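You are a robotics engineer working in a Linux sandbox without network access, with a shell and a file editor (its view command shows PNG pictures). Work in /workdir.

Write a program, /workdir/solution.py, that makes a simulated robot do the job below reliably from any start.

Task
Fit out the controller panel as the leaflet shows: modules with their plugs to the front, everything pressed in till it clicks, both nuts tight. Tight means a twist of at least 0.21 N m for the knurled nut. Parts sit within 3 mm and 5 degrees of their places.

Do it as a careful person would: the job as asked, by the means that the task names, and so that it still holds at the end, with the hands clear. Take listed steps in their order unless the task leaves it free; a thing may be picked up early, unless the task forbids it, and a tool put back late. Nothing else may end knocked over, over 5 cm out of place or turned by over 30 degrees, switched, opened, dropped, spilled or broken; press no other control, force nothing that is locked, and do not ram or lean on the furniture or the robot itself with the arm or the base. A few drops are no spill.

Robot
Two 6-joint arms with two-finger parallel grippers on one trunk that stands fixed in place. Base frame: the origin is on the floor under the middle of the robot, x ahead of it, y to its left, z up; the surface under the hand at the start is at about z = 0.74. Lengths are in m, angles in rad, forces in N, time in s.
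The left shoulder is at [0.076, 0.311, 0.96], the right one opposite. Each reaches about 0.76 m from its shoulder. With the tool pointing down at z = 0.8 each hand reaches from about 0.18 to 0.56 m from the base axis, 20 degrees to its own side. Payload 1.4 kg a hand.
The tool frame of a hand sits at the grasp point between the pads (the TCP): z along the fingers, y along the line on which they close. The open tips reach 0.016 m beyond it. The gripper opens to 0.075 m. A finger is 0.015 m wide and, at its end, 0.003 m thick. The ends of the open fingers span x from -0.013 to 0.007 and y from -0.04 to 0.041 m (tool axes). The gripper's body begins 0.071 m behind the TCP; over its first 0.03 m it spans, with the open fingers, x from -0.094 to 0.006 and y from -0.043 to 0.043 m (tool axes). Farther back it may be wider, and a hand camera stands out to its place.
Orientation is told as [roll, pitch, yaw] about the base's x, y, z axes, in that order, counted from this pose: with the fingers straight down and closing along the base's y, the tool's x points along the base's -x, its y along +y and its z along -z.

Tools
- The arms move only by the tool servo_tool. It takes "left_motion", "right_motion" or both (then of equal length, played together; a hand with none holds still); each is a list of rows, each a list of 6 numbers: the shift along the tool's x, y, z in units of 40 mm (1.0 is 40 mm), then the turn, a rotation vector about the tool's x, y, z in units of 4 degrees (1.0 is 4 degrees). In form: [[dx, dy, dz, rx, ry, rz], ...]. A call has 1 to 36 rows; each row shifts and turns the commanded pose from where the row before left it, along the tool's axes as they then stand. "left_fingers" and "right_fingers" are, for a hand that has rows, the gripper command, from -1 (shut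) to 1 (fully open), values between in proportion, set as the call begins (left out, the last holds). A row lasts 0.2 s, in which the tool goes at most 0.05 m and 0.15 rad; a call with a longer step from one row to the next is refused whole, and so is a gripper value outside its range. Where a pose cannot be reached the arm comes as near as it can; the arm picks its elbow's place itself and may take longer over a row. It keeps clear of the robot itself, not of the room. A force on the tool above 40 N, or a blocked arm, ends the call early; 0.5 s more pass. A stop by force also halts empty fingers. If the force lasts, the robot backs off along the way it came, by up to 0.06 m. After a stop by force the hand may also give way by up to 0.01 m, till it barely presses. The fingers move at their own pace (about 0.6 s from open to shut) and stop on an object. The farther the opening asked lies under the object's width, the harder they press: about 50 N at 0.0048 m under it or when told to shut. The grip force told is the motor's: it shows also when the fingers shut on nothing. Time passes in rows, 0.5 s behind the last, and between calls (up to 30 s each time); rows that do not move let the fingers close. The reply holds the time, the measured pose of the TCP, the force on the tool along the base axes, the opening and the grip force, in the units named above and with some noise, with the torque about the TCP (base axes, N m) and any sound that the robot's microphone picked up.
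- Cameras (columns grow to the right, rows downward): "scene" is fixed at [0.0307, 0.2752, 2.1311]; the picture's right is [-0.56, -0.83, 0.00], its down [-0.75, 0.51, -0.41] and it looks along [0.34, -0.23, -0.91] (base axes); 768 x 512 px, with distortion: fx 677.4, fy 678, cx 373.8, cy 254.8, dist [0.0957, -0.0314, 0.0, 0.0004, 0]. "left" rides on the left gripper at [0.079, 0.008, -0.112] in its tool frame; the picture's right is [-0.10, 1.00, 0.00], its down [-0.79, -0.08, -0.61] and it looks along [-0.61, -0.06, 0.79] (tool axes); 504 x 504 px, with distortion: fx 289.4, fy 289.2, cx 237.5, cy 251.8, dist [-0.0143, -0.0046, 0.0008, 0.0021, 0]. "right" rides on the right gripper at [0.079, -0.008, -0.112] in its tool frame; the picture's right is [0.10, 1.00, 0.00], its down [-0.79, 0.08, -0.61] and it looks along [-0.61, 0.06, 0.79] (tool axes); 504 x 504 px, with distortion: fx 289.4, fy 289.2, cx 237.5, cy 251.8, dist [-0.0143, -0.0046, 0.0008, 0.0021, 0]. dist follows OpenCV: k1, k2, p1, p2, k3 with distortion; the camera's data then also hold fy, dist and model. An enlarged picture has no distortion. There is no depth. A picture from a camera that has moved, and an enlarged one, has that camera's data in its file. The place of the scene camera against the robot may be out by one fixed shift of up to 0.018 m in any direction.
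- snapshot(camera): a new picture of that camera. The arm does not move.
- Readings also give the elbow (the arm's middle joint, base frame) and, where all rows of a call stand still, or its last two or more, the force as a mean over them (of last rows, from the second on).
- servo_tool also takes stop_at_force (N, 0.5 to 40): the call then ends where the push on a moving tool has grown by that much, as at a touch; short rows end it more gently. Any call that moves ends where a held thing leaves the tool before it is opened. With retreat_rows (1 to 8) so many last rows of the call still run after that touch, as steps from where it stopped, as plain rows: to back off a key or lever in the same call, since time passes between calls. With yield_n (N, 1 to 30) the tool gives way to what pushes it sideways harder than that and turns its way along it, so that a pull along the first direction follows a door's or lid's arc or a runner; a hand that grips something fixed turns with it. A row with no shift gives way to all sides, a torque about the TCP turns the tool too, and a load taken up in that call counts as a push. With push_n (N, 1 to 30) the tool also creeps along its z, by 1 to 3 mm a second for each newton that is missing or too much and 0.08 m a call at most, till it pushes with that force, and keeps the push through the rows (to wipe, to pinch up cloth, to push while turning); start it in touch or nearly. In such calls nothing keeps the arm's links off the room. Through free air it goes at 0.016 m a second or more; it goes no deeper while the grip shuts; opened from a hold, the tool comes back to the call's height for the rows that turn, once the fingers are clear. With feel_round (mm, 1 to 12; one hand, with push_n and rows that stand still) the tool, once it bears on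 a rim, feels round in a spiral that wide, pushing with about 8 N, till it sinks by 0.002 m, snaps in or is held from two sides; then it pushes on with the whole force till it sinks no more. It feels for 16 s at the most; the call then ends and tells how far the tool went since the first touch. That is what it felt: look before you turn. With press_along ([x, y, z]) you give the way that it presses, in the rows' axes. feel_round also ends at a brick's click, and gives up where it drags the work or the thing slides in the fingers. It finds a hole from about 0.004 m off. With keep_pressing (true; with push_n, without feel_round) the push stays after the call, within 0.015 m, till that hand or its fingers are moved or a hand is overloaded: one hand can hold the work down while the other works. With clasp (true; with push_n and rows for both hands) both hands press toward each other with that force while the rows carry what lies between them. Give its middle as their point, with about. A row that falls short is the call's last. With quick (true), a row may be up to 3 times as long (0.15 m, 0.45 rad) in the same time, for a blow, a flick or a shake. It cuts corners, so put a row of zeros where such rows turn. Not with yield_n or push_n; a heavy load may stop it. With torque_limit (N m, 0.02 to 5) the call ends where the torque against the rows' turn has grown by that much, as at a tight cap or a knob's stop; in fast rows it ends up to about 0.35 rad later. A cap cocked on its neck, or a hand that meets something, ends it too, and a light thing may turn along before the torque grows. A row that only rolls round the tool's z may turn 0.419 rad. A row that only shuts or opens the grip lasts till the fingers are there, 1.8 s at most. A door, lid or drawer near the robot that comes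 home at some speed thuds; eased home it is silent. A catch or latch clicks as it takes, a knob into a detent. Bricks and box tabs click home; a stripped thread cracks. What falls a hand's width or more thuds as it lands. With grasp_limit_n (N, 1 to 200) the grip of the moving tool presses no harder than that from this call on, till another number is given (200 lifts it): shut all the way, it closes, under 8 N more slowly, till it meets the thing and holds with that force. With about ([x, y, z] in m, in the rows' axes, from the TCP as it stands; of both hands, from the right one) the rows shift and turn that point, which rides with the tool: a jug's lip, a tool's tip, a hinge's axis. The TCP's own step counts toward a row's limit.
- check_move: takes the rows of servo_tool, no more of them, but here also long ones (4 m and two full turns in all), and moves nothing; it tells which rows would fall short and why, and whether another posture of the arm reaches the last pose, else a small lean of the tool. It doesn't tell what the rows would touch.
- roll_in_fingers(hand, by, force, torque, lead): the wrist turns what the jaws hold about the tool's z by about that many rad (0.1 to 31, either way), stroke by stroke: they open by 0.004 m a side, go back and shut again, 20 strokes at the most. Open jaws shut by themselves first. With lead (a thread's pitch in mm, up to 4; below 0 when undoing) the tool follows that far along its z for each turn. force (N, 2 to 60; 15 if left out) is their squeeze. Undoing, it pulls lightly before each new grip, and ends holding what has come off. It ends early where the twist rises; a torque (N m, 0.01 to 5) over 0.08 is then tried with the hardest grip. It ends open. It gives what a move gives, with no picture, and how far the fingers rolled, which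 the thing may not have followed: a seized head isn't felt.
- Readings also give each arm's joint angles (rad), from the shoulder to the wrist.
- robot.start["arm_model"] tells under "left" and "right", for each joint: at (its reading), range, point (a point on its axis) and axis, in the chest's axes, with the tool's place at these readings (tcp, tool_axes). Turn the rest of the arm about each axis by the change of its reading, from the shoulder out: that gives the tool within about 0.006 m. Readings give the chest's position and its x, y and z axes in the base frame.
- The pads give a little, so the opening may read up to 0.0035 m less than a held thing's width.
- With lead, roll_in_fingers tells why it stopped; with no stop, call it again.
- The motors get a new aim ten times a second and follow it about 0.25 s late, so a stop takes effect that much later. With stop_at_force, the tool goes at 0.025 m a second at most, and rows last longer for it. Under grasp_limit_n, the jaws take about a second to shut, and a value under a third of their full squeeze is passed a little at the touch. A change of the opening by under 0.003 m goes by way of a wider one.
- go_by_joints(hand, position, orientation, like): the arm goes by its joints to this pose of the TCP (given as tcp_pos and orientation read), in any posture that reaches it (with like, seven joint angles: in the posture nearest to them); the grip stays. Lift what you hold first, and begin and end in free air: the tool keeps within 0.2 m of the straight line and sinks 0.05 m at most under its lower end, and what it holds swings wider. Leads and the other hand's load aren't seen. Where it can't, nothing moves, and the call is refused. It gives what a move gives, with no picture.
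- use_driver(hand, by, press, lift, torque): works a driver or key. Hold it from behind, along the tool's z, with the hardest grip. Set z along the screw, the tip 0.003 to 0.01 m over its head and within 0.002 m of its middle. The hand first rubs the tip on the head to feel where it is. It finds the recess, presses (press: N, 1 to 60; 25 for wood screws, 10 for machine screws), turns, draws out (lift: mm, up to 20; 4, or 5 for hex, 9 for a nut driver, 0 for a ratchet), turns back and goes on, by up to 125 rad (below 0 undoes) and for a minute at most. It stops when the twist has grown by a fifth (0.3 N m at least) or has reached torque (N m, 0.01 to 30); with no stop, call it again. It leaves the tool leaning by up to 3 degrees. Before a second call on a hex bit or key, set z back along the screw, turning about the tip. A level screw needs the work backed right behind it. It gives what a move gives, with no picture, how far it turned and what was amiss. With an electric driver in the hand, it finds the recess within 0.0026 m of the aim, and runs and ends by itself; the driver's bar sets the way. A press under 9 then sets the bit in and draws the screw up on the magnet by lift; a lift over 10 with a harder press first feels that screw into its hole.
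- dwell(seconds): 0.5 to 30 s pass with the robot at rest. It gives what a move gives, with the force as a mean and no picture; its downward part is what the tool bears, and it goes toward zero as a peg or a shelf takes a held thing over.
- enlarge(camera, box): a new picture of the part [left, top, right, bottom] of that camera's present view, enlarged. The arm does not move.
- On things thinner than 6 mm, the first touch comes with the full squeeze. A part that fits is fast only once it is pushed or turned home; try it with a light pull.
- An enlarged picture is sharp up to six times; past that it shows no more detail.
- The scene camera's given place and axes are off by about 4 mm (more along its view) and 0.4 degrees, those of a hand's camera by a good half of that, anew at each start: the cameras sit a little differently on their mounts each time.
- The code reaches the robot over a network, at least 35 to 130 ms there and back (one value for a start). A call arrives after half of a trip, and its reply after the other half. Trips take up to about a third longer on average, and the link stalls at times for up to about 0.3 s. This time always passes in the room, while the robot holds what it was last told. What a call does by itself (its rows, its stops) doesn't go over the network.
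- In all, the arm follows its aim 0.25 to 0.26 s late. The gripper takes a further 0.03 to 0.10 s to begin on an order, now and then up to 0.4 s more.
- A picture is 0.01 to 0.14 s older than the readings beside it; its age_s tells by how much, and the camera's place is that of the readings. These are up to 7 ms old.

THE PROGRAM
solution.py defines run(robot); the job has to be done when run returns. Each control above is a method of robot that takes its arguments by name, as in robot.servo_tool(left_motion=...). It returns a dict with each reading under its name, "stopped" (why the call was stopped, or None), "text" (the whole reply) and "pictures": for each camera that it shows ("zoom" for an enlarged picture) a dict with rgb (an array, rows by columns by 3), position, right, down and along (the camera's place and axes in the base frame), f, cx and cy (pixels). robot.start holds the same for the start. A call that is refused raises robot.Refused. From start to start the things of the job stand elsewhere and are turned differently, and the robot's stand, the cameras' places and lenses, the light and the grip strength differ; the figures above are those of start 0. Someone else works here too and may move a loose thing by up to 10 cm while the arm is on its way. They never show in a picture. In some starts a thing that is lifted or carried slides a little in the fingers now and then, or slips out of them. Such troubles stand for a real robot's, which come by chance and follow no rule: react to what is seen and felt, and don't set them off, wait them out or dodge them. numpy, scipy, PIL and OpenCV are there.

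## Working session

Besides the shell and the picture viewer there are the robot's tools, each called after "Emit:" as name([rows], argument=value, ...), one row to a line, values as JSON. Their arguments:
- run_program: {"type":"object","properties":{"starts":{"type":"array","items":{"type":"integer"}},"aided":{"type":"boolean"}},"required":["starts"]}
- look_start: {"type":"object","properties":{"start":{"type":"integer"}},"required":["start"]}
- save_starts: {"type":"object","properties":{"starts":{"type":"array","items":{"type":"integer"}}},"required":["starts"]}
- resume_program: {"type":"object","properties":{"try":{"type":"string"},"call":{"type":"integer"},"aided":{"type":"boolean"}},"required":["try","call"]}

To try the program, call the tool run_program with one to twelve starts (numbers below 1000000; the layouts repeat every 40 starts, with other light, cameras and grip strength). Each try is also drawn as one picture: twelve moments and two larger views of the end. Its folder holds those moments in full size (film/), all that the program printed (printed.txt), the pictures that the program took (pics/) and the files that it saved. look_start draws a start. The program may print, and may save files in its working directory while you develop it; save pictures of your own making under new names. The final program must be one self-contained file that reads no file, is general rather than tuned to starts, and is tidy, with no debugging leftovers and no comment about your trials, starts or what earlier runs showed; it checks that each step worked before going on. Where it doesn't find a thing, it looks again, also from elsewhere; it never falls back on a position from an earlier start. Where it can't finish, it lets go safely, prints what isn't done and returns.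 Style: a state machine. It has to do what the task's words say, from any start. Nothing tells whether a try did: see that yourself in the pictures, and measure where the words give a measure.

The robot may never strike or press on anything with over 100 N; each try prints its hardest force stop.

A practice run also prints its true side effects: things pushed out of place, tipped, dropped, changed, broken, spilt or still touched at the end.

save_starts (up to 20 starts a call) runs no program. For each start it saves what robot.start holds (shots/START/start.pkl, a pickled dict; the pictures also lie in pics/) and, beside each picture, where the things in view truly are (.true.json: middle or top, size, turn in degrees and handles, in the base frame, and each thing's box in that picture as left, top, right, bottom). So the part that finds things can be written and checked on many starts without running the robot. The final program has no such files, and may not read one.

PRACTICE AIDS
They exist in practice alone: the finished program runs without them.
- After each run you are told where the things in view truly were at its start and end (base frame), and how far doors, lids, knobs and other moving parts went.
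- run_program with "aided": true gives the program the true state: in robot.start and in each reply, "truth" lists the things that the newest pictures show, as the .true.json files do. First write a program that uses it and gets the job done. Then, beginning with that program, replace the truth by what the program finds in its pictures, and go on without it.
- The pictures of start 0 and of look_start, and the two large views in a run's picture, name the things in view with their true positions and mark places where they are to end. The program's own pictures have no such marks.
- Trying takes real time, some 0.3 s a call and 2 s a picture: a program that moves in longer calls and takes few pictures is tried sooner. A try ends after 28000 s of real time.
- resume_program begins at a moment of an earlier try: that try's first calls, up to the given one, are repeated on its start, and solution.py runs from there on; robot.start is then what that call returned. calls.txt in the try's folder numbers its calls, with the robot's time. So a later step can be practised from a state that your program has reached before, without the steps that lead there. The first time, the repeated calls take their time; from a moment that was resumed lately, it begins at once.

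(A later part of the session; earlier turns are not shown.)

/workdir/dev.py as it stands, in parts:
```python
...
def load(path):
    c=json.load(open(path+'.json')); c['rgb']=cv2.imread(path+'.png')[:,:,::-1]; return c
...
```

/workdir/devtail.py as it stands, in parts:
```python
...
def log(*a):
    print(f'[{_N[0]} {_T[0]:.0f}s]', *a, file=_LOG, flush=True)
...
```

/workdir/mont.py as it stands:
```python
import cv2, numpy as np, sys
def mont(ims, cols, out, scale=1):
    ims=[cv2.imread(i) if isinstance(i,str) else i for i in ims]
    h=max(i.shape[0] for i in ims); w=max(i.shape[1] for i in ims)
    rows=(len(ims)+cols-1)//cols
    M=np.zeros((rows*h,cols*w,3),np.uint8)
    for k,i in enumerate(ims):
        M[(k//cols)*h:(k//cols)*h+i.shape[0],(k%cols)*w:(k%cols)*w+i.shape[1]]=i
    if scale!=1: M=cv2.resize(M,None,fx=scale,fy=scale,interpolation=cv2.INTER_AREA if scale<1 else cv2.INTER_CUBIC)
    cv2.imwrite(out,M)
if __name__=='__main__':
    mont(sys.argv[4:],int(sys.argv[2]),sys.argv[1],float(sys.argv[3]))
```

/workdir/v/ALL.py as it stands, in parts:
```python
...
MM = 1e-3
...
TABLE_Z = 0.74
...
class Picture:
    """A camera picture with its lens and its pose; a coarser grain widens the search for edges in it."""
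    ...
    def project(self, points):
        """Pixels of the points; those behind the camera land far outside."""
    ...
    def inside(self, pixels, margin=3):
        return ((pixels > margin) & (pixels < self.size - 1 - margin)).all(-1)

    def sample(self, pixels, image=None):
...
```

```bash
cd /workdir && cat src/e_hand.py xcommon.py x2.py devtail.py build.py dev.py fake.py
```

```text
# ---------------------------------------------------------------- the hands

CLEAR_Z = TABLE_Z + 0.105
SEEN = 0.55


class Hand(Arm):
    """An arm with its gripper and its camera, among the things on the table."""

    def __init__(self, robot, side, things):
        super().__init__(robot, side)
        self.things = things
        self.way = 1 if side == "left" else -1
        self.lens = Picture(robot.start["pictures"][side])
        self.mount = inv(self.chain.pose(self.q)) @ self.lens.pose
        self.load = self.hold = None

    # ------------------------------------------------------------ seeing

    def picture(self, points=None, margin=22):
        """A picture from the hand's camera: the whole view, or enlarged around the points."""
        if points is None:
            return Picture(self.robot.snapshot(camera=self.side)["pictures"][self.side], self.pose @ self.mount)
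        self.lens.pose = self.pose @ self.mount
        pixels = self.lens.project(points)
        low, high = pixels.min(0) - margin, pixels.max(0) + margin
        side = np.clip((high - low).max(), 110, self.lens.size.min())
        corner = np.clip((low + high - side) / 2, 0, self.lens.size - side)
        reply = self.robot.enlarge(camera=self.side, box=[int(v) for v in np.r_[corner, corner + side]])
        return Picture(reply["pictures"]["zoom"], self.pose @ self.mount, np.sqrt(self.lens.size.min() / side))

    def calibrate(self):
        """Finds how the camera truly sits on the hand from its view of the fingers."""
        doubt = doubt_of(2.5, 0.25)
        for opening in (FULL_OPENING, 30):
            self.grip(opening)
            edges = finger_edges(self.opening * MM)
            picture = self.picture(apply(self.pose, edges.table[:, :3]), 10)
            picture.pose = self.mount
            fit = find_pose([picture], edges, np.eye(4), doubt, picture.eye, good=1)
            if fit.score > SEEN:
                self.mount, doubt = inv(fit.pose) @ self.mount, fit.doubt + doubt_of(0.2, 0.02)

    def in_front(self, thing):
        """What may hide a part of the thing from the camera."""
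        pose = self.pose
        others = [(gripper_shape(round(self.opening), False), pose, 0.6 * MM)]
        for other in self.things:
            if other is self.load and other is not thing:
                others.append((other.shape, pose @ self.hold, 0.8 * MM))
            elif other is not thing and other.pose is not None:
                others.append((other.shape, other.pose, min(3 * MM, np.sqrt(other.doubt[0, 0])) - 0.2 * MM))
        return others

    def sight(self, thing, pictures, point=None):
        """Looks for a thing near its known pose and learns from it where the thing and the hand are."""
        point = thing.pose[:3, 3] if point is None else point
        for picture in pictures:
            picture.pose = self.pose @ self.mount
        doubt = self.doubt_at(point) + thing.doubt
        fit = find_pose(pictures, thing.shape, thing.pose, doubt, point, self.in_front(thing))
        if fit.score < SEEN:
            return False
        self.correct(thing, fit, point)
        return True

    def sight_load(self, pictures, doubt):
        """Finds how the load lies in the fingers."""
        pose = self.pose
        for picture in pictures:
            picture.pose = pose @ self.mount
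        fit = find_pose(pictures, self.load.shape, pose @ self.hold, doubt, pose[:3, 3], self.in_front(self.load))
        if fit.score < SEEN:
            return False
        self.hold = inv(pose) @ fit.pose
        return True

    # ------------------------------------------------------------ moving

    def grip(self, opening, **options):
        self.send(self.aim, opening, still=1, **options)

    def bodies(self, opening, hold=None):
        """The shapes that move with the tool, each with its pose in the tool's frame."""
        return [(gripper_shape(round(opening)), np.eye(4))] + ([(self.load.shape, self.hold)] if self.load else [])

    def room(self, pose, opening, ignore=(), enough=25 * MM):
        """How much room the gripper would have at this pose."""
        shape = gripper_shape(round(opening))
        least = apply(pose, shape.corners)[:, 2].min() - TABLE_Z + 6 * MM
        for thing in self.things:
            if thing.pose is not None and thing not in ignore:
                least = min(least, room_between(shape, pose, thing.shape, thing.pose, enough))
        return least

    def aloft(self, pose):
        """The pose, raised as far as needed for the gripper and its load to pass over all parts."""
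        lowest = min(apply(pose @ T, shape.corners)[:, 2].min() for shape, T in self.bodies(self.opening))
        return raised(pose, max(0.0, CLEAR_Z - lowest))

    def travel(self, goal, opening=None):
        """Goes up, across and down to the goal."""
        first, last = self.aloft(self.pose), self.aloft(goal)
        ends, _ = self.solve(np.array([first, last]))
        across = [self.aloft(self.pose_at(q, self.sense)) for q in np.linspace(*ends, 6)[1:-1]]
        self.glide([first] + across + [last, goal], opening=opening)

    def park(self):
        self.travel(frame((0.2, 0.42 * self.way, 0.9)) @ leaning(0.9 * self.way, -10 * DEG))
def from_truth(robot):
    panel = Thing('panel', panel_shape(), False).lies(frame([.574, .030, .74]), doubt_of(.15, .07))
    parts = parts_list(panel)
    T = robot.start['truth']; T = T['things'] if isinstance(T, dict) else T
    def P(t, z=.74): return frame([*t['centre'][:2], z]) @ yawed((t['yaw'] + 90) * DEG)
    D = doubt_of((2.5, 2.5, .3), (.3, .3, 3))
    for p, n in zip(parts, ('power', 'processor', 'safety', 'input', 'output')):
        for t in T:
            if t['name'].startswith(n): p.lies(P(t), D)
    for p in parts[5:10]: p.lies(frame([.48, dict(red=.249, white=.287, blue=.325, grey=.363, yellow=.401)[p.colour], .743]), D)
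    R = [t for t in T if 'relay' in t['name']]
    if len(R) == 4:
        for p, i in zip(parts[10:14], (0, 1, 3, 2)): p.lies(P(R[i]), D)
    for p in parts[14:17]: p.lies(frame([.565, dict(red=-.187, yellow=-.225, green=-.263)[p.colour], .743]), D)
    things = [panel] + parts
    return panel, parts, things
def tiles(robot):
    p = Picture(robot.snapshot(camera='scene')['pictures']['scene'])
    px = p.project(np.array([[x, y, .76] for x in (.3, .85) for y in (-.5, .5)]))
    lo, hi = np.clip(px.min(0), 0, p.size), np.clip(px.max(0), 0, p.size)
    w = 768 * p.focal[0] / np.linalg.norm(p.eye - [.57, 0, .74]) / 1300
    n = np.ceil((hi - lo) / [w * .85, w * .8 / 1.5]).astype(int)
    for x in np.linspace(lo[0], hi[0] - w, n[0]):
        for y in np.linspace(lo[1], hi[1] - w / 1.5, n[1]):
            robot.enlarge(camera='scene', box=[int(x), int(y), int(x + w), int(y + w / 1.5)])
def setup(robot, sides=HANDS, scene=False):
    panel, parts, things = from_truth(robot)
    H = {s: Hand(robot, s, things) for s in HANDS}
    for h in H.values(): h.park()
    if scene: tiles(robot)
    for s in sides:
        h = H[s]; m = h.mount; h.calibrate(); log(s, 'mount', md(gap(m, h.mount)))
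        for x, y, z, l in ((.47, .1 * h.way + .03, .93, 10), (.55, .03 * h.way + .03, .88, 35)):
            h.travel(frame([x, y, z]) @ leaning(0, l * DEG), 75); h.send(h.aim, still=3)
            h.sight(panel, [h.picture()])
        log(s, 'errors', h.errors * 1e3, 'lag', h.lag.T * 1e3)
        if len(sides) > 1: h.park()
    return panel, parts, H
def body(part, pose): return apply(pose, part.shape.corners)
def pick(h, part, lean, ahead, depth):
    G = grip_on(part.kind, lean * DEG, ahead, depth); w = part.kind.size[1]
    h.travel(raised(part.pose @ G, (depth + 22) * MM), w + 14); h.send(h.aim, still=2)
    if not h.sight(part, [h.picture()]): log('not seen', part.name); return False
    h.glide([raised(part.pose @ G, (depth + 3) * MM)], .5); h.sight(part, [h.picture(body(part, part.pose))])
    log('above: miss', md(gap(raised(part.pose @ G, (depth + 3) * MM), h.pose)))
    h.glide([part.pose @ G], .2); log('at grip: miss', md(gap(part.pose @ G, h.pose)))
    h.load, h.hold = part, inv(h.pose) @ part.pose; part.pose = None
    h.grip(0); h.send(h.aim, still=2); log('gripped', h.opening, h.reading('finger_force'))
    h.glide([raised(h.pose, 45 * MM)], .5); log('lifted', h.opening, h.reading('wrist_force'))
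    ok = h.sight_load([h.picture(body(part, h.pose @ h.hold))], doubt_of(2, 2))
    log('hold vs plan', md(gap(inv(h.hold), G)))
    return ok
def check(h, part, tag, load=True):
    pts = np.vstack([body(part, h.pose @ h.hold if load else part.pose), body(part, part.goal)])
    pics = [h.picture(pts, 40)]
    before = md(gap(part.goal, h.pose @ h.hold)) if load else None
    h.sight(part.host if not part.host.loose else part.host.host, pics, part.goal[:3, 3])
    if part.host.loose: h.sight(part.host, pics)
    if load: h.sight_load(pics, doubt_of(1, 1))
    else: h.sight(part, pics)
    log(tag, 'part-goal read', before, 'seen', md(gap(part.goal, h.pose @ h.hold if load else part.pose)), 'F', h.reading('wrist_force'), 'op', h.opening)
def hover(h, part, off=(0, 0)):
    f = part.kind.foot
    h.travel(raised(part.goal, (f + 25) * MM) @ inv(h.hold)); h.send(h.aim, still=2)
    h.sight(part.host if not part.host.loose else part.host.host, [h.picture()], part.goal[:3, 3])
    h.glide([raised(part.goal, (f + 14) * MM) @ inv(h.hold)], .3); check(h, part, 'hover14')
    h.glide([shift(*off) @ raised(part.goal, (f + 4) * MM) @ inv(h.hold)], .2); check(h, part, 'hover4')
def leave(h, part):
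    part.lies(h.pose @ h.hold, doubt_of(1, 1)); h.load = None
    h.grip(part.kind.size[1] + 4); h.glide([raised(h.pose, 30 * MM)], .4); check(h, part, 'left', False)
RNG = np.random.default_rng()
def rel(h, part):
    """part relative to its goal, from one picture, without touching the arm's error estimate"""
    pose = h.pose
    pics = [h.picture(np.vstack([body(part, pose @ h.hold), body(part, part.goal)]), 40)]
    host = part.host; pt = part.goal[:3, 3]
    f = find_pose(pics, host.shape, host.pose, doubt_of(2, .6), pt, h.in_front(host))
    if f.score < SEEN or not h.sight_load(pics, doubt_of(.7, .7)): log('rel failed'); return None
    return gap(f.pose @ part.seat, pose @ h.hold)
def probe(h, part):
    f = part.kind.foot; step = RNG.choice([3, 6]); n = 5 if step == 3 else 4
    h.travel(raised(part.goal, (f + 30) * MM) @ inv(h.hold)); h.send(h.aim, still=2)
    h.sight(part.host if not part.host.loose else part.host.host, [h.picture()], part.goal[:3, 3])
    h.glide([raised(part.goal, (f + 15) * MM) @ inv(h.hold)], .3); check(h, part, 'hover')
    heights = f - 2 + step * np.arange(n + 1)[::-1]
    Q, _ = h.solve(np.array([raised(part.goal, z * MM) @ inv(h.hold) for z in heights]))
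    foot = raised(part.goal, f * MM)[:3, 3]
    J = h.chain.jacobian(Q[-1], foot)
    way = np.sign(Q[-1] - Q[0]); way[[0, 4, 5]] = np.sign(J[1, [0, 4, 5]])
    rest, width = h.lag.T.copy()
    delta = rest + width * way
    swing = way * (2 * width + np.array([8, 0, 0, 0, 8, 8]) * 1e-3)
    B = h.bend(Q[-1], (0, 0, -1), foot)
    log('step', step, 'way', way, 'delta', delta * 1e3, 'B', B * 1e3)
    for k in range(16):
        want = np.zeros(6)
        if k < 4: want[:2] = 2.5 * MM, -2.5 * MM
        elif k < 11: want[:2] = RNG.normal(0, .6 * MM, 2)
        d = delta + np.linalg.solve(J, want)
        up = [h.q + rest, (h.q + Q[0]) / 2 + d - swing * [.6, 1, 1, 1, .6, .6], Q[0] + d - swing, Q[0] + d - swing, Q[0] + d - swing / 3]
        h.send(up[k == 0:] + list(Q + d) + [Q[-1] + d + B * 1.5, Q[-1] + d + B * 3])
        z0 = (h.pose @ h.hold)[2, 3]; F0 = h.reading('wrist_force')
        e = rel(h, part)
        if e is None: continue
        z1 = []
        for F in (7,):
            h.send([Q[-1] + d + B * (F - 2), Q[-1] + d + B * F]); z1.append((h.pose @ h.hold)[2, 3] - z0)
        log('PECK', part.kind.name, step, k, 'want', want[:2] * 1e3, 'seen', md(e), 'sink7', np.array(z1) * 1e3, 'F', F0, h.reading('wrist_force'), 'lag', (h.aim - h.q - 7 * B) * 1e3)
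        inside = e[2] + z1[0] < (f - 2.5) * MM
        if h.reply.get('heard') or (k >= 10 and inside): break
        if not inside:
            miss = e - want; miss[2] = 0
            delta -= np.linalg.solve(J, miss) * (1 if k == 0 else .6)
    if inside:
        for F in (7, 10, 13, 16, 19, 22, 25, 28):
            q, _ = h.solve(np.array([raised(part.goal, max(0, e[2] - 4 * MM)) @ inv(h.hold)]))
            a = q[0] + delta
            h.send([a + B * (F - 1.5), a + B * F]); r = h.reply
            e2 = rel(h, part); e = e if e2 is None else e2
            log('PRESS', part.kind.name, F, 'seen', md(e), 'read', md(gap(part.goal, h.pose @ h.hold)), 'F', h.reading('wrist_force'), r.get('heard'))
            if r.get('heard') or r['stopped']: break
    h.send([(h.aim + h.q + rest) / 2, h.q + rest]); check(h, part, 'relaxed')
    return inside
def run(robot):
    panel, parts, H = setup(robot)
    L, R = H['left'], H['right']
    relays = sorted(parts[10:14], key=lambda p: p.pose is None or -min(R.room(p.pose @ grip_on(RELAY, 40 * DEG, 0, 13), 36, [p]), R.solve((p.pose @ grip_on(RELAY, 40 * DEG, 0, 13))[None])[1][0] / 5))
    relay = relays[0]; relay.seat = parts[12].seat
    for h, part, lean, ahead, depth in ((R, parts[14], 25, 0, 14), (R, relay, 40, 0, 13), (L, parts[0], 40, 0, 8), (L, parts[5], 40, 0, 11)):
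        log('=====', part.name)
        if part.pose is None or (part is parts[5] and not ok): continue
        ok = False
        if pick(h, part, lean, ahead, depth):
            ok = probe(h, part); leave(h, part)
        if part is relay: h.park()
    L.travel(frame((.42, .1, .9)) @ leaning(0, 20 * DEG))
    R.travel(frame((.36, -.16, .93)) @ leaning(80 * DEG, 45 * DEG)); R.send(R.aim, still=2); R.picture()
    R.picture(apply(L.pose, np.array([[.1, 0, -.14], [0, 0, .02], [-.09, 0, -.1]])))
    R.park(); L.park()


# ======== development instrumentation (not part of the final program)
import pickle as _pickle, time as _time, traceback as _tb
_LOG = open('log.txt', 'w'); _REC = []; _N = [0]; _T = [0.0]; _LOOKS = []
np.set_printoptions(precision=1, suppress=True, linewidth=220)
def log(*a):
    print(f'[{_N[0]} {_T[0]:.0f}s]', *a, file=_LOG, flush=True)
def md(v): return np.r_[v[:3] * 1e3, v[3:] / DEG]
def pr(T): return np.r_[T[:3, 3] * 1e3, turn_of(T[:3, :3]) / DEG]
_STD = ('t:', 'left_', 'right_', 'chest ', 'left joints', 'right joints')
class Spy:
    def __init__(s, robot): s._r = robot; s.start = robot.start; s.Refused = robot.Refused
    def __getattr__(s, name):
        def call(**k):
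            r = getattr(s._r, name)(**k); _N[0] += 1; _T[0] = r.get('t', _T[0])
            for shot in r.get('pictures', {}).values(): shot['call'] = _N[0]
            _REC.append((name, k, {a: b if a != 'pictures' else {c: {e: f for e, f in d.items() if e != 'rgb'} for c, d in b.items()} for a, b in r.items()}))
            extra = [l for l in r['text'].split('\n') if l and not l.startswith(_STD + ('stops so far',))]
            if (extra and name not in ('snapshot', 'enlarge')) or r['stopped']: log('   >>', name, r['stopped'], ' | '.join(extra)[:400])
            return r
        return call
_pinit = Picture.__init__
def _pi(self, shot, *a, **k):
    _pinit(self, shot, *a, **k); self.call = shot.get('call', 0)
Picture.__init__ = _pi
_find = find_pose
def find_pose(pictures, shape, guess, doubt, pivot, others=(), **k):
    t = _time.process_time(); f = _find(pictures, shape, guess, doubt, pivot, others, **k)
    name = next((th.name for th in _THINGS if th.shape is shape), '?')
    own = apply(inv(guess), pivot)
    log(f'   fit#{len(_LOOKS)} {name} {f.score:.2f}/{f.count} d', md(np.r_[apply(f.pose, own) - pivot, gap(guess, f.pose)[3:]]), 'prior', md(np.sqrt(np.diag(doubt))), 'post', md(np.sqrt(np.diag(f.doubt))) if f.doubt is not None else None, f'{_time.process_time() - t:.1f}s')
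    _LOOKS.append(dict(name=name, pics=[(p.call, p.pose.copy(), p.grain) for p in pictures], shape=(shape.solids, shape.edges), guess=guess, doubt=doubt, pivot=pivot, pose=f.pose, score=f.score, post=f.doubt, others=[(o.solids, T, s) for o, T, s in others]))
    return f
_correct = Arm.correct; _FIX = []
def _co(self, thing, fit, point):
    _FIX.append(dict(side=self.side, name=thing.name, q=self.q.copy(), sense=self.sense.copy(), seen=inv(self.pose) @ fit.pose, pose=thing.pose.copy(), post=fit.doubt, point=point, call=_N[0], aim=self.aim.copy()))
    return _correct(self, thing, fit, point)
Arm.correct = _co
_THINGS = []
_hinit = Hand.__init__
def _hi(self, robot, side, things):
    global _THINGS
    _THINGS = things; _hinit(self, robot, side, things)
Hand.__init__ = _hi
_run = run
def run(robot):
    try: _run(Spy(robot))
    except Exception: log(_tb.format_exc()); print(_tb.format_exc()[-600:])
    finally: _pickle.dump(dict(start={a: b for a, b in robot.start.items() if a != 'pictures'}, rec=_REC, looks=_LOOKS, fix=_FIX), open('rec.pkl', 'wb'))
import sys,glob
src=''.join(open(f).read() for f in sorted(glob.glob('/workdir/src/[a-y]_*.py')))
for extra in sys.argv[1:]: src+='\n\n'+open(extra).read()
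compile(src,'solution.py','exec');open('/workdir/solution.py','w').write(src);print(len(src.split('\n')),'lines')
import json, pickle, glob, os, time, sys
_src=''.join(open(f).read() for f in sorted(glob.glob('/workdir/src/[a-y]_*.py')))
exec(compile(_src,'ALL','exec'))
open('/workdir/v/ALL.py','w').write(_src)
from mont import mont
np.set_printoptions(precision=2,suppress=True,linewidth=200)
def load(path):
    c=json.load(open(path+'.json')); c['rgb']=cv2.imread(path+'.png')[:,:,::-1]; return c
def overlay(pic,items,scale=1,gain=1.0):
    im=np.clip(255*(pic.rgb[:,:,::-1]/255)**gain,0,255).astype(np.uint8).copy()
    if scale!=1: im=cv2.resize(im,None,fx=scale,fy=scale,interpolation=cv2.INTER_CUBIC)
    for it in items:
        shape,pose=it[:2]; others=it[2] if len(it)>2 else ()
        o=Outline(pic,shape,pose,others)
        if not len(o): continue
        o.measure(3,1.0); m,w=o.match(pose,1.8)
        for p,ww in zip(o.pixels,w):
            cv2.circle(im,tuple((((p+.5)*scale-.5)*16).round().astype(int).tolist()),14,(0,255,255) if ww>.3 else (255,0,255),-1,cv2.LINE_AA,4)
    return im
def pr(T): return np.r_[T[:3,3]*1e3,turn_of(T[:3,:3])/DEG]
def mmdeg(v): return np.r_[v[:3]*1e3,v[3:]/DEG]
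def firmness(*a): return np.linalg.inv(doubt_of(*a))
"""A crude stand-in robot (no physics, start pictures only) to catch programming errors before a real try."""
import pickle,json,sys,os,numpy as np,copy
os.makedirs('/tmp/fake',exist_ok=True)
d=pickle.load(open('/workdir/shots/0/start.pkl','rb'));d['truth']=json.load(open('/workdir/shots/0/pics/000_scene.true.json'))['things']
g={};exec(compile(open('/workdir/solution.py').read().replace("open('log.txt'","open('/tmp/fake/log.txt'"),'solution.py','exec'),g);os.chdir('/tmp/fake')
from scipy.spatial.transform import Rotation as Rot
class Robot:
    class Refused(Exception): pass
    def __init__(s):
        s.start=d;s.r={k:v for k,v in d.items()};s.A={h:g['Arm'](s,h) for h in ('left','right')};s.T={h:a.chain.pose(a.q) for h,a in s.A.items()}
    def reply(s,p={}):
        s.r['pictures']=p;s.r['text']='';return dict(s.r)
    def servo_tool(s,**k):
        for h,a in s.A.items():
            rows=k.get(h+'_motion',[]);assert len(rows)<=36
            for r in rows:
                r=np.array(r);assert np.linalg.norm(r[:3])*.04<=.05 and np.linalg.norm(r[3:])*4*np.pi/180<=.15
                s.T[h]=s.T[h]@g['frame'](r[:3]*.04,g['turn'](r[3:]*4*np.pi/180));s.r['t']+=.2
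            a.q,m=a.chain.inverse(s.T[h],a.q)
            if m>1e-3: print('unreachable',h,m)
            s.r[h+'_tcp_pos']=s.T[h][:3,3];s.r[h+'_orientation']=Rot.from_matrix(s.T[h][:3,:3]@g['TOOL_DOWN']).as_euler('xyz');s.r[h+'_joint angles']=np.insert(a.q,2,0)
            if h+'_fingers' in k: s.r[h+'_opening']=.0375*(k[h+'_fingers']+1)
        s.r['t']+=.6
        return s.reply()
    def snapshot(s,camera): return s.reply({camera:dict(d['pictures'][camera])})
    def enlarge(s,camera,box): return s.reply({'zoom':dict(d['pictures'][camera])})
g['SEEN']=-1
_f=g['_find']
def ff(pictures,shape,guess,doubt,pivot,others=(),**k):
    if len(sys.argv)>1:_f(pictures,shape,guess,doubt,pivot,others,**k)
    return g['Fit'](guess,1,100,doubt*.1)
g['_find']=ff
g['run'](Robot());print(os.popen('tail -3 /tmp/fake/log.txt').read())
```

```bash
cd /workdir && ls runs; ls runs/009_start0 | head; python - <<'E'
import pickle,glob,os,re,numpy as np
for d in sorted(glob.glob('runs/00[89]_start*')):
    try: R=pickle.load(open(d+'/rec.pkl','rb'))
    except Exception as e: print(d,e); continue
    rec=R['rec']; n=len(rec); p=sum(r[0] in('snapshot','enlarge') for r in rec)
    rows=sum(len(r[1].get('left_motion',r[1].get('right_motion',[]))) for r in rec)
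    t=max(r[2].get('t',0) for r in rec)
    L=open(d+'/log.txt').read(); cpu=sum(map(float,re.findall(r' (\d+\.\d)s\n',L)))
    f=sorted(os.path.getmtime(x) for x in glob.glob(d+'/pics/*.png'))
    print(d,n,'calls',p,'pics',rows,'rows',round(t),'s sim; fit cpu',round(cpu),'real',round(f[-1]-f[0]), 'start',round(f[0]%10000), 'log', round(os.path.getmtime(d+'/log.txt')%10000))
E
head -c 1500 runs/009_start0/calls.txt
```

```text
001_start0
003_start0
004_start0
005_start10
005_start12
005_start2
005_start3
006_start10
006_start3
007_start0
007_start3
007_start5
008_start0
008_start5
009_start0
009_start1
009_start10
009_start3
009_start5
009_start6
calls.txt
film
film.png
log.txt
pics
printed.txt
rec.pkl
solution.py
runs/008_start0 113 calls 49 pics 366 rows 162 s sim; fit cpu 4 real 0 start 0 log 2582
runs/008_start5 129 calls 51 pics 449 rows 204 s sim; fit cpu 6 real 0 start 0 log 2639
runs/009_start0 273 calls 94 pics 1229 rows 388 s sim; fit cpu 8 real 0 start 0 log 4409
runs/009_start1 162 calls 56 pics 731 rows 223 s sim; fit cpu 7 real 0 start 0 log 4176
runs/009_start10 269 calls 95 pics 1144 rows 362 s sim; fit cpu 9 real 0 start 0 log 4399
runs/009_start3 283 calls 98 pics 1279 rows 382 s sim; fit cpu 10 real 0 start 0 log 4431
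runs/009_start5 166 calls 57 pics 754 rows 235 s sim; fit cpu 10 real 0 start 0 log 4154
runs/009_start6 268 calls 95 pics 1134 rows 366 s sim; fit cpu 9 real 0 start 0 log 4411
1 2.8 s servo_tool
2 5.7 s servo_tool
3 6.7 s servo_tool
4 6.9 s enlarge
5 8.3 s servo_tool
6 8.4 s enlarge
7 12.0 s servo_tool
8 13.4 s servo_tool
9 13.6 s snapshot
10 15.8 s servo_tool
11 17.3 s servo_tool
12 17.4 s snapshot
13 21.5 s servo_tool
14 22.6 s servo_tool
15 22.7 s enlarge
16 24.1 s servo_tool
17 24.3 s enlarge
18 28.2 s servo_tool
19 29.7 s servo_tool
20 29.8 s snapshot
21 31.9 s servo_tool
22 33.3 s servo_tool
23 33.5 s snapshot
24 38.0 s servo_tool
25 41.9 s servo_tool
26 43.1 s servo_tool
27 43.3 s snapshot
28 44.7 s servo_tool
29 44.9 s enlarge
30 46.6 s servo_tool
31 47.8 s servo_tool
32 49.0 s servo_tool
33 50.7 s servo_tool
34 50.8 s enlarge
35 53.5 s servo_tool
36 54.8 s servo_tool
37 54.9 s snapshot
38 56.5 s servo_tool
39 56.6 s enlarge
40 59.7 s servo_tool
41 59.9 s enlarge
42 61.2 s servo_tool
43 64.7 s servo_tool
44 64.8 s enlarge
45 65.9 s servo_tool
46 69.2 s servo_tool
47 69.3 s enlarge
48 70.6 s servo_tool
49 74.2 s servo_tool
50 74.3 s enlarge
51 75.5 s servo_tool
52 78.9 s servo_tool
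53 79.0 s enlarge
54 80.2 s servo_tool
55 83.6 s servo_tool
56 83.8 s enlarge
57 84.9 s servo_tool
58 88.3 s servo_tool
59 88.5 s enlarge
60 89.6 s servo_tool
61 93.1 s servo_tool
62 93.2 s enlarge
63 94.4 s servo_tool
64 97.8 s servo_tool
65 97.9 s enlarge
66 99.2 s servo_tool
67 102.4 s servo_tool
68 102.5 s enlarge
69 103.7 s servo_tool
70 107.3 s servo_tool
71 107.4 s enlarge
72 108.5 s servo_tool
73 109.6 s servo_tool
74 109.7 s enlarge
75 110.9 s servo_tool
```

```bash
cd /workdir
ls runs/008_start5/pics | head -24 | tr '\n' ' '; cat runs/008_start5/pics/005*.json | tr -d ' \n'; echo; cat runs/008_start5/pics/004*.json | tr -d ' \n'; echo; cat feas.py; python - <<'E'
import pickle,numpy as np
np.set_printoptions(precision=4,suppress=True)
d=pickle.load(open('/workdir/shots/0/start.pkl','rb'))
m=d['arm_model']['left']
for k in m: print(k,np.array(m[k]))
for i in range(20):
    d=pickle.load(open(f'/workdir/shots/{i}/start.pkl','rb'));s=d['pictures']['scene'];print(i,np.round(s['position'],2),round(s['f']),s['rgb'].shape,end='; ')
E
```

```text
000_left.json 000_left.png 000_right.json 000_right.png 000_scene.json 000_scene.png 004_scene.json 004_scene.png 005_zoom.json 005_zoom.png 006_zoom.json 006_zoom.png 007_zoom.json 007_zoom.png 008_zoom.json 008_zoom.png 009_zoom.json 009_zoom.png 010_zoom.json 010_zoom.png 012_zoom.json 012_zoom.png 014_zoom.json 014_zoom.png {"position":[0.2686,0.6819,1.5719],"right":[-0.9594,-0.2821,0.0],"down":[-0.2097,0.7134,-0.6686],"along":[0.1886,-0.6414,-0.7436],"f":1467.1,"cx":912.1,"cy":421.3,"age_s":0.041}
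{"position":[0.2686,0.6819,1.5719],"right":[-0.9594,-0.2821,0.0],"down":[-0.2097,0.7134,-0.6686],"along":[0.1886,-0.6414,-0.7436],"f":537.1,"cx":373.8,"cy":254.8,"fy":537.7,"dist":[0.0957,-0.0314,0.0,0.0004,0],"model":"radial","age_s":0.064}
from dev import *
exec(open('xcommon.py').read())
class Rb: pass
def world(n):
    r=Rb(); r.start=pickle.load(open(f'shots/{n}/start.pkl','rb')); r.start['truth']=json.load(open(f'shots/{n}/pics/000_scene.true.json'))['things']
    panel,parts,things=from_truth(r)
    return r,panel,parts,things
if __name__=='__main__':
  for n in range(20):
    r,panel,parts,things=world(n)
    h=Hand(r,'left',things)
    out=[]
    for p in parts[:5]:
        if p.pose is None: out.append('none');continue
        leans=np.arange(15,76,5)
        G=np.array([grip_on(MODULE,l*DEG,-8,8) for l in leans])
        _,a=h.solve(p.pose@G);_,b=h.solve(p.goal@G)
        rm=np.array([h.room(p.pose@g,42,[p]) for g in G]);rg=np.array([h.room(raised(p.goal,.008)@g,30,[p]) for g in G])
        ok=(a>.05)&(rm>3e-3);ok2=(b>.05)&(rg>0e-3)
        f=lambda m:f'{leans[m].min()}-{leans[m].max()}' if m.any() else '--'
        out.append(f'({p.pose[0,3]:.2f},{p.pose[1,3]:.2f},{yaw_of(p.pose)/DEG:3.0f}) r{f(a>.05)} p{f(ok)} g{f(ok2)}'+(' ' if (ok&ok2).any() else '!'))
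        p.pose=p.goal
    print(n,' | '.join(out))
at [-0.6028  0.0888  0.      1.7151  1.3334  1.5806 -0.5945]
range [[-2.5831  3.0194]
 [-1.5359  2.0595]
 [ 0.      0.    ]
 [ 0.0349  3.0543]
 [-1.5359  1.5359]
 [ 0.0349  3.1067]
 [-2.0595  2.0595]]
point [[ 0.06    0.3    -0.0409]
 [ 0.0765  0.3113  0.    ]
 [ 0.0765  0.3113  0.    ]
 [ 0.0958  0.3246  0.263 ]
 [ 0.3035  0.4676  0.2648]
 [ 0.3363  0.4902  0.1909]
 [ 0.3037  0.4682  0.1555]]
axis [[ 0.      0.     -1.    ]
 [-0.567   0.8237  0.    ]
 [ 0.      0.      0.    ]
 [-0.567   0.8237  0.    ]
 [-0.567   0.8237  0.    ]
 [ 0.8237  0.567   0.0043]
 [ 0.002  -0.0105  0.9999]]
slides [False False False False False False False]
tcp [0.2594 0.4692 0.0245]
tool_axes [[-1.     -0.0085  0.0019]
 [-0.0084  0.9999  0.0106]
 [-0.002   0.0105 -0.9999]]
0 [0.03 0.28 2.13] 677 (512, 768, 3); 1 [0.06 0.89 1.78] 677 (512, 768, 3); 2 [ 0.25 -0.52  1.7 ] 526 (512, 768, 3); 3 [0.21 0.01 1.84] 546 (512, 768, 3); 4 [0.32 0.58 1.65] 514 (512, 768, 3); 5 [0.27 0.68 1.57] 537 (512, 768, 3); 6 [ 0.07 -0.49  1.64] 669 (512, 768, 3); 7 [ 0.28 -0.2   1.85] 586 (512, 768, 3); 8 [0.32 0.71 1.54] 537 (512, 768, 3); 9 [0.2  0.17 1.83] 526 (512, 768, 3); 10 [0.12 0.89 1.82] 677 (512, 768, 3); 11 [0.13 0.92 1.79] 677 (512, 768, 3); 12 [ 0.33 -0.7   1.46] 509 (512, 768, 3); 13 [0.18 0.04 1.83] 560 (512, 768, 3); 14 [ 0.23 -0.51  1.7 ] 520 (512, 768, 3); 15 [0.06 0.26 2.14] 677 (512, 768, 3); 16 [ 0.27 -0.01  1.86] 562 (512, 768, 3); 17 [0.27 0.78 1.45] 566 (512, 768, 3); 18 [ 0.13 -0.49  1.67] 616 (512, 768, 3); 19 [ 0.3  -0.    1.87] 563 (512, 768, 3); 
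```

```bash
cd /workdir && cat > sd0.py <<'E'
from dev import *
AREA=np.array([[.25,-.56],[.92,.56]])
def plan_view(shots, scale=1/(.75*MM)):
    eye=np.array(shots[0]['position']); f=(eye[2]-TABLE_Z)*scale
    size=((AREA[1]-AREA[0])[::-1]*scale).astype(int)
    cx,cy=((AREA[1]-eye[:2])*scale)[::-1]
    top=Picture(dict(rgb=np.zeros((size[1],size[0],3)),position=eye,right=(0,-1,0),down=(-1,0,0),along=(0,0,-1),f=f,cx=cx,cy=cy))
    grid=np.stack(np.meshgrid(np.arange(size[0]),np.arange(size[1])),-1)
    pts=eye+np.dstack([-(grid[...,1]-cy)/f,-(grid[...,0]-cx)/f,-np.ones(grid.shape[:2])])
    for s in shots:
        p=Picture(s); px=p.project(pts); m=p.inside(px,1)
        top.rgb[m]=p.sample(px[m])
    return top
def shots_of(d):
    fs=sorted(glob.glob(d+'/pics/*.png')); out=[]
    k=[i for i,f in enumerate(fs) if f.endswith('scene.png')]
    i=k[1] if len(k)>1 else k[0]
    out=[load(fs[i][:-4])]
    for f in fs[i+1:]:
        s=load(f[:-4])
        if s['position']!=out[0]['position']: break
        out.append(s)
    return out
if __name__=='__main__':
    ims=[]
    for d in ['runs/008_start5','runs/007_start3']:
        t=time.time(); S=shots_of(d); top=plan_view(S); print(len(S),time.time()-t)
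        ims.append(top.rgb[:,:,::-1].astype(np.uint8))
    cv2.imwrite('v/a.png',np.vstack(ims))
E
python sd0.py
```

```text
7 1.1365609169006348
7 0.9586973190307617
```

View /workdir/v/a.png

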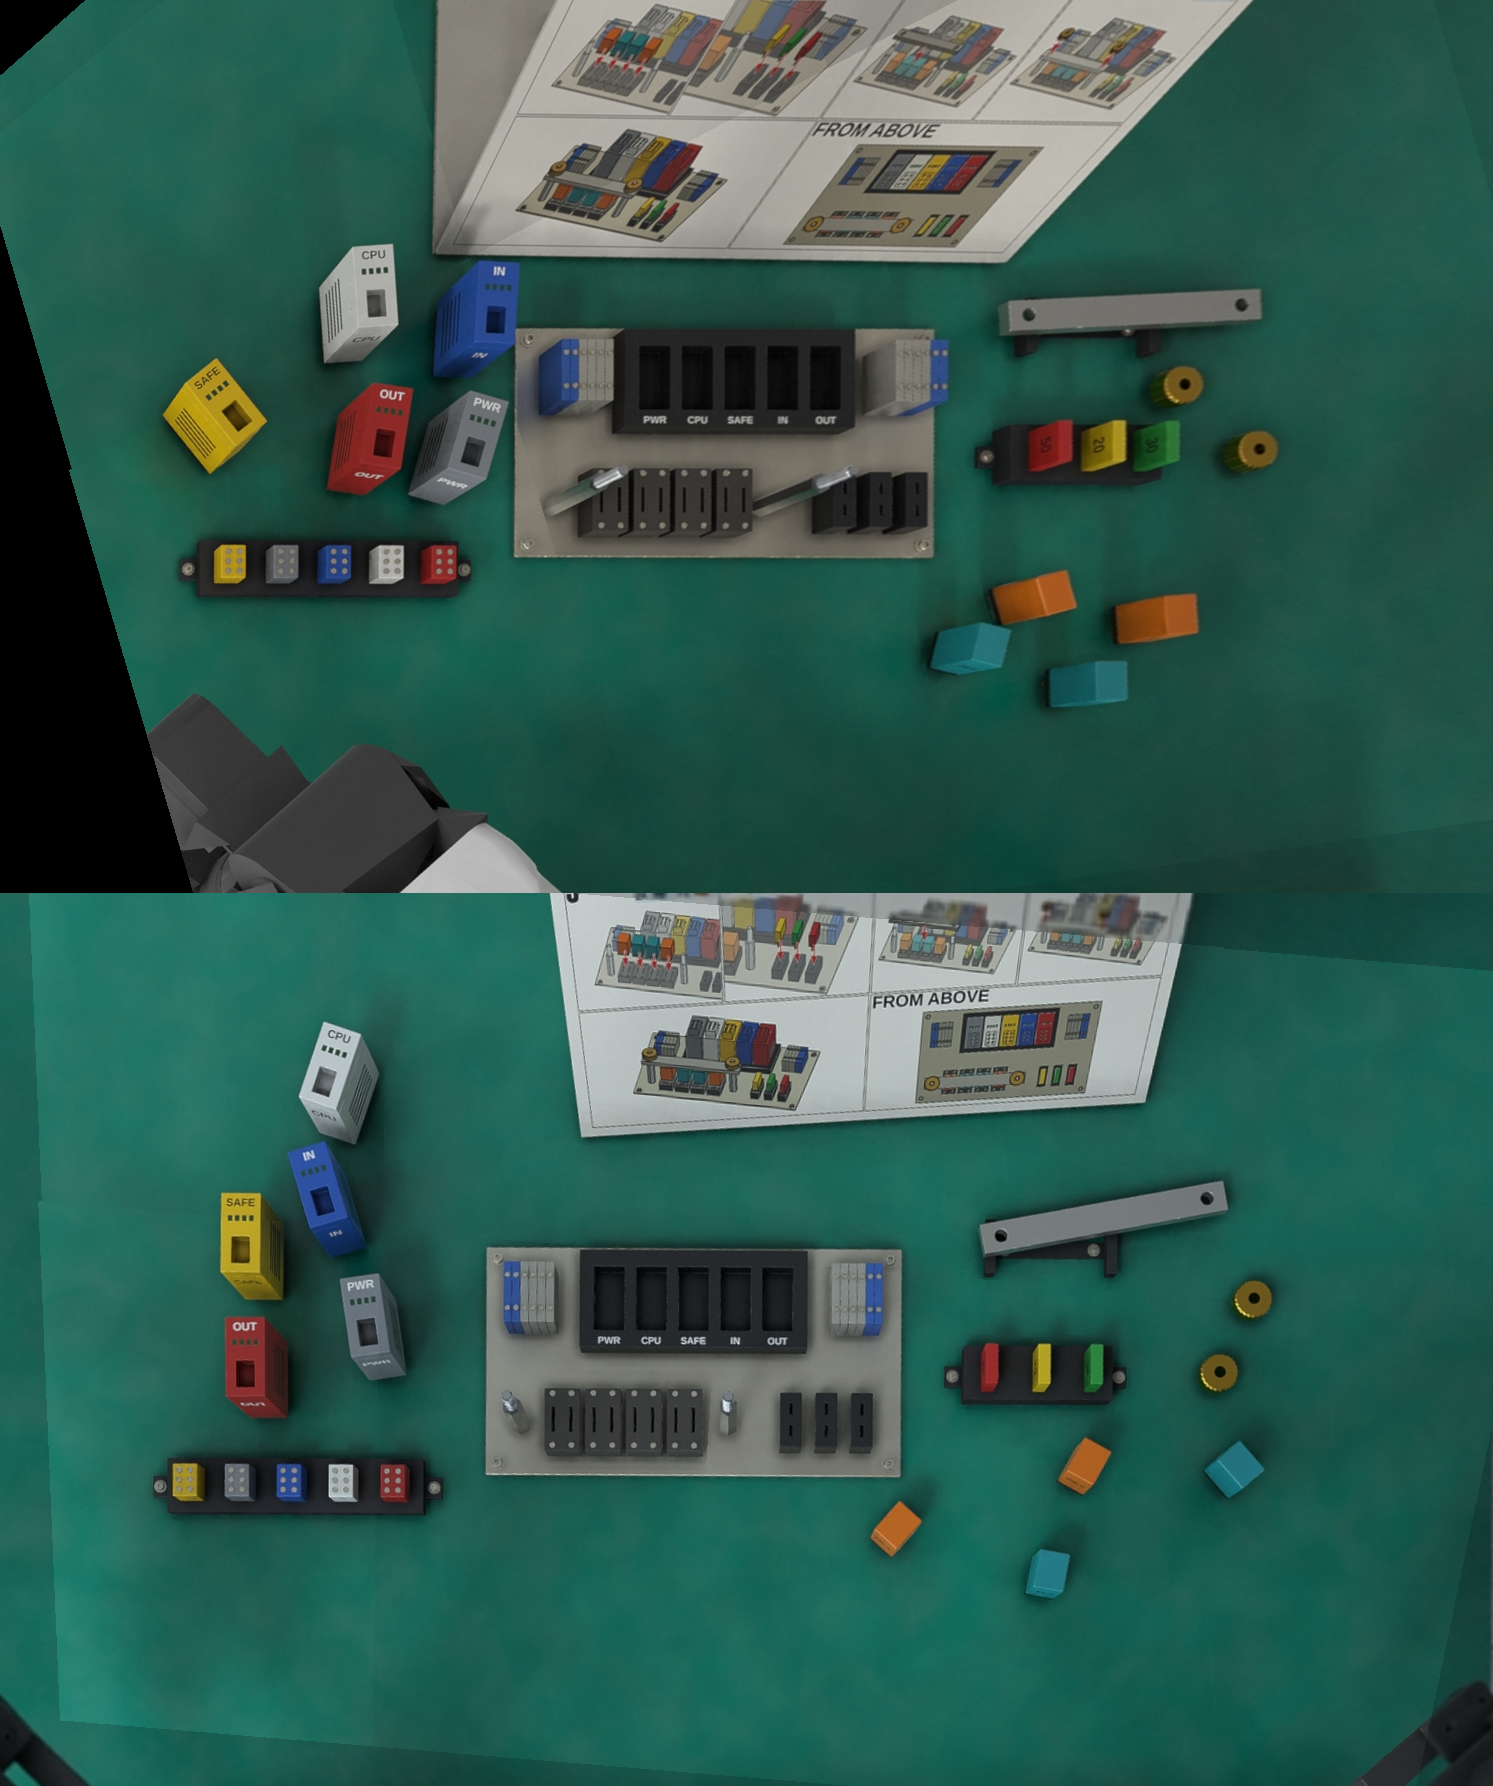

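```bash
cd /workdir && cat > t1.py <<'E'
from dev import *
import glob
# pictures (any run) in which a given point appears largest
def best(pt,runs,n=2):
    out=[]
    for f in [f for r in runs for f in glob.glob(f'runs/{r}/pics/*.json') if 'true' not in f]:
        c=json.load(open(f)); c['rgb']=np.zeros(((512,768) if c['position'][2]>1.3 else (504,504))+(3,)); p=Picture(c)
        px=p.project(np.array(pt))
        if p.inside(px,30): out.append((np.linalg.norm(p.eye-pt)/p.focal[0]*1e3,f[:-5],px))
    return sorted(out,key=lambda e:e[0])[:n]
ims=[]
for pt,runs in (((.62,-.37,.745),['*start3']),((.60,-.36,.745),['*start5']),((.67,-.2,.75),['*start0','*start3']),((.527,.004,.81),['*']),((.66,-.2,.75),['*start10'])):
    for s,f,px in best(pt,runs):
        print(round(s,2),f); im=cv2.imread(f+'.png'); h=int(min(250,(35 if pt[2]>.8 else 70)/s))
        c=cv2.getRectSubPix(im,(2*h,2*h),tuple(map(float,px))); ims.append(cv2.resize(c,(380,380),interpolation=cv2.INTER_CUBIC))
while len(ims)%5: ims.append(ims[0]*0)
cv2.imwrite('v/a.png',np.vstack([np.hstack(ims[i:i+5]) for i in range(0,len(ims),5)]))
E
python t1.py
```

```text
0.81 runs/007_start3/pics/009_zoom
1.61 runs/009_start3/pics/105_right
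0.94 runs/008_start5/pics/008_zoom
0.94 runs/007_start5/pics/008_zoom
0.23 runs/009_start0/pics/042_zoom
0.23 runs/009_start3/pics/041_zoom
0.15 runs/004_start0/pics/052_zoom
0.16 runs/009_start5/pics/091_zoom
0.22 runs/009_start10/pics/042_zoom
0.39 runs/009_start10/pics/110_zoom
```

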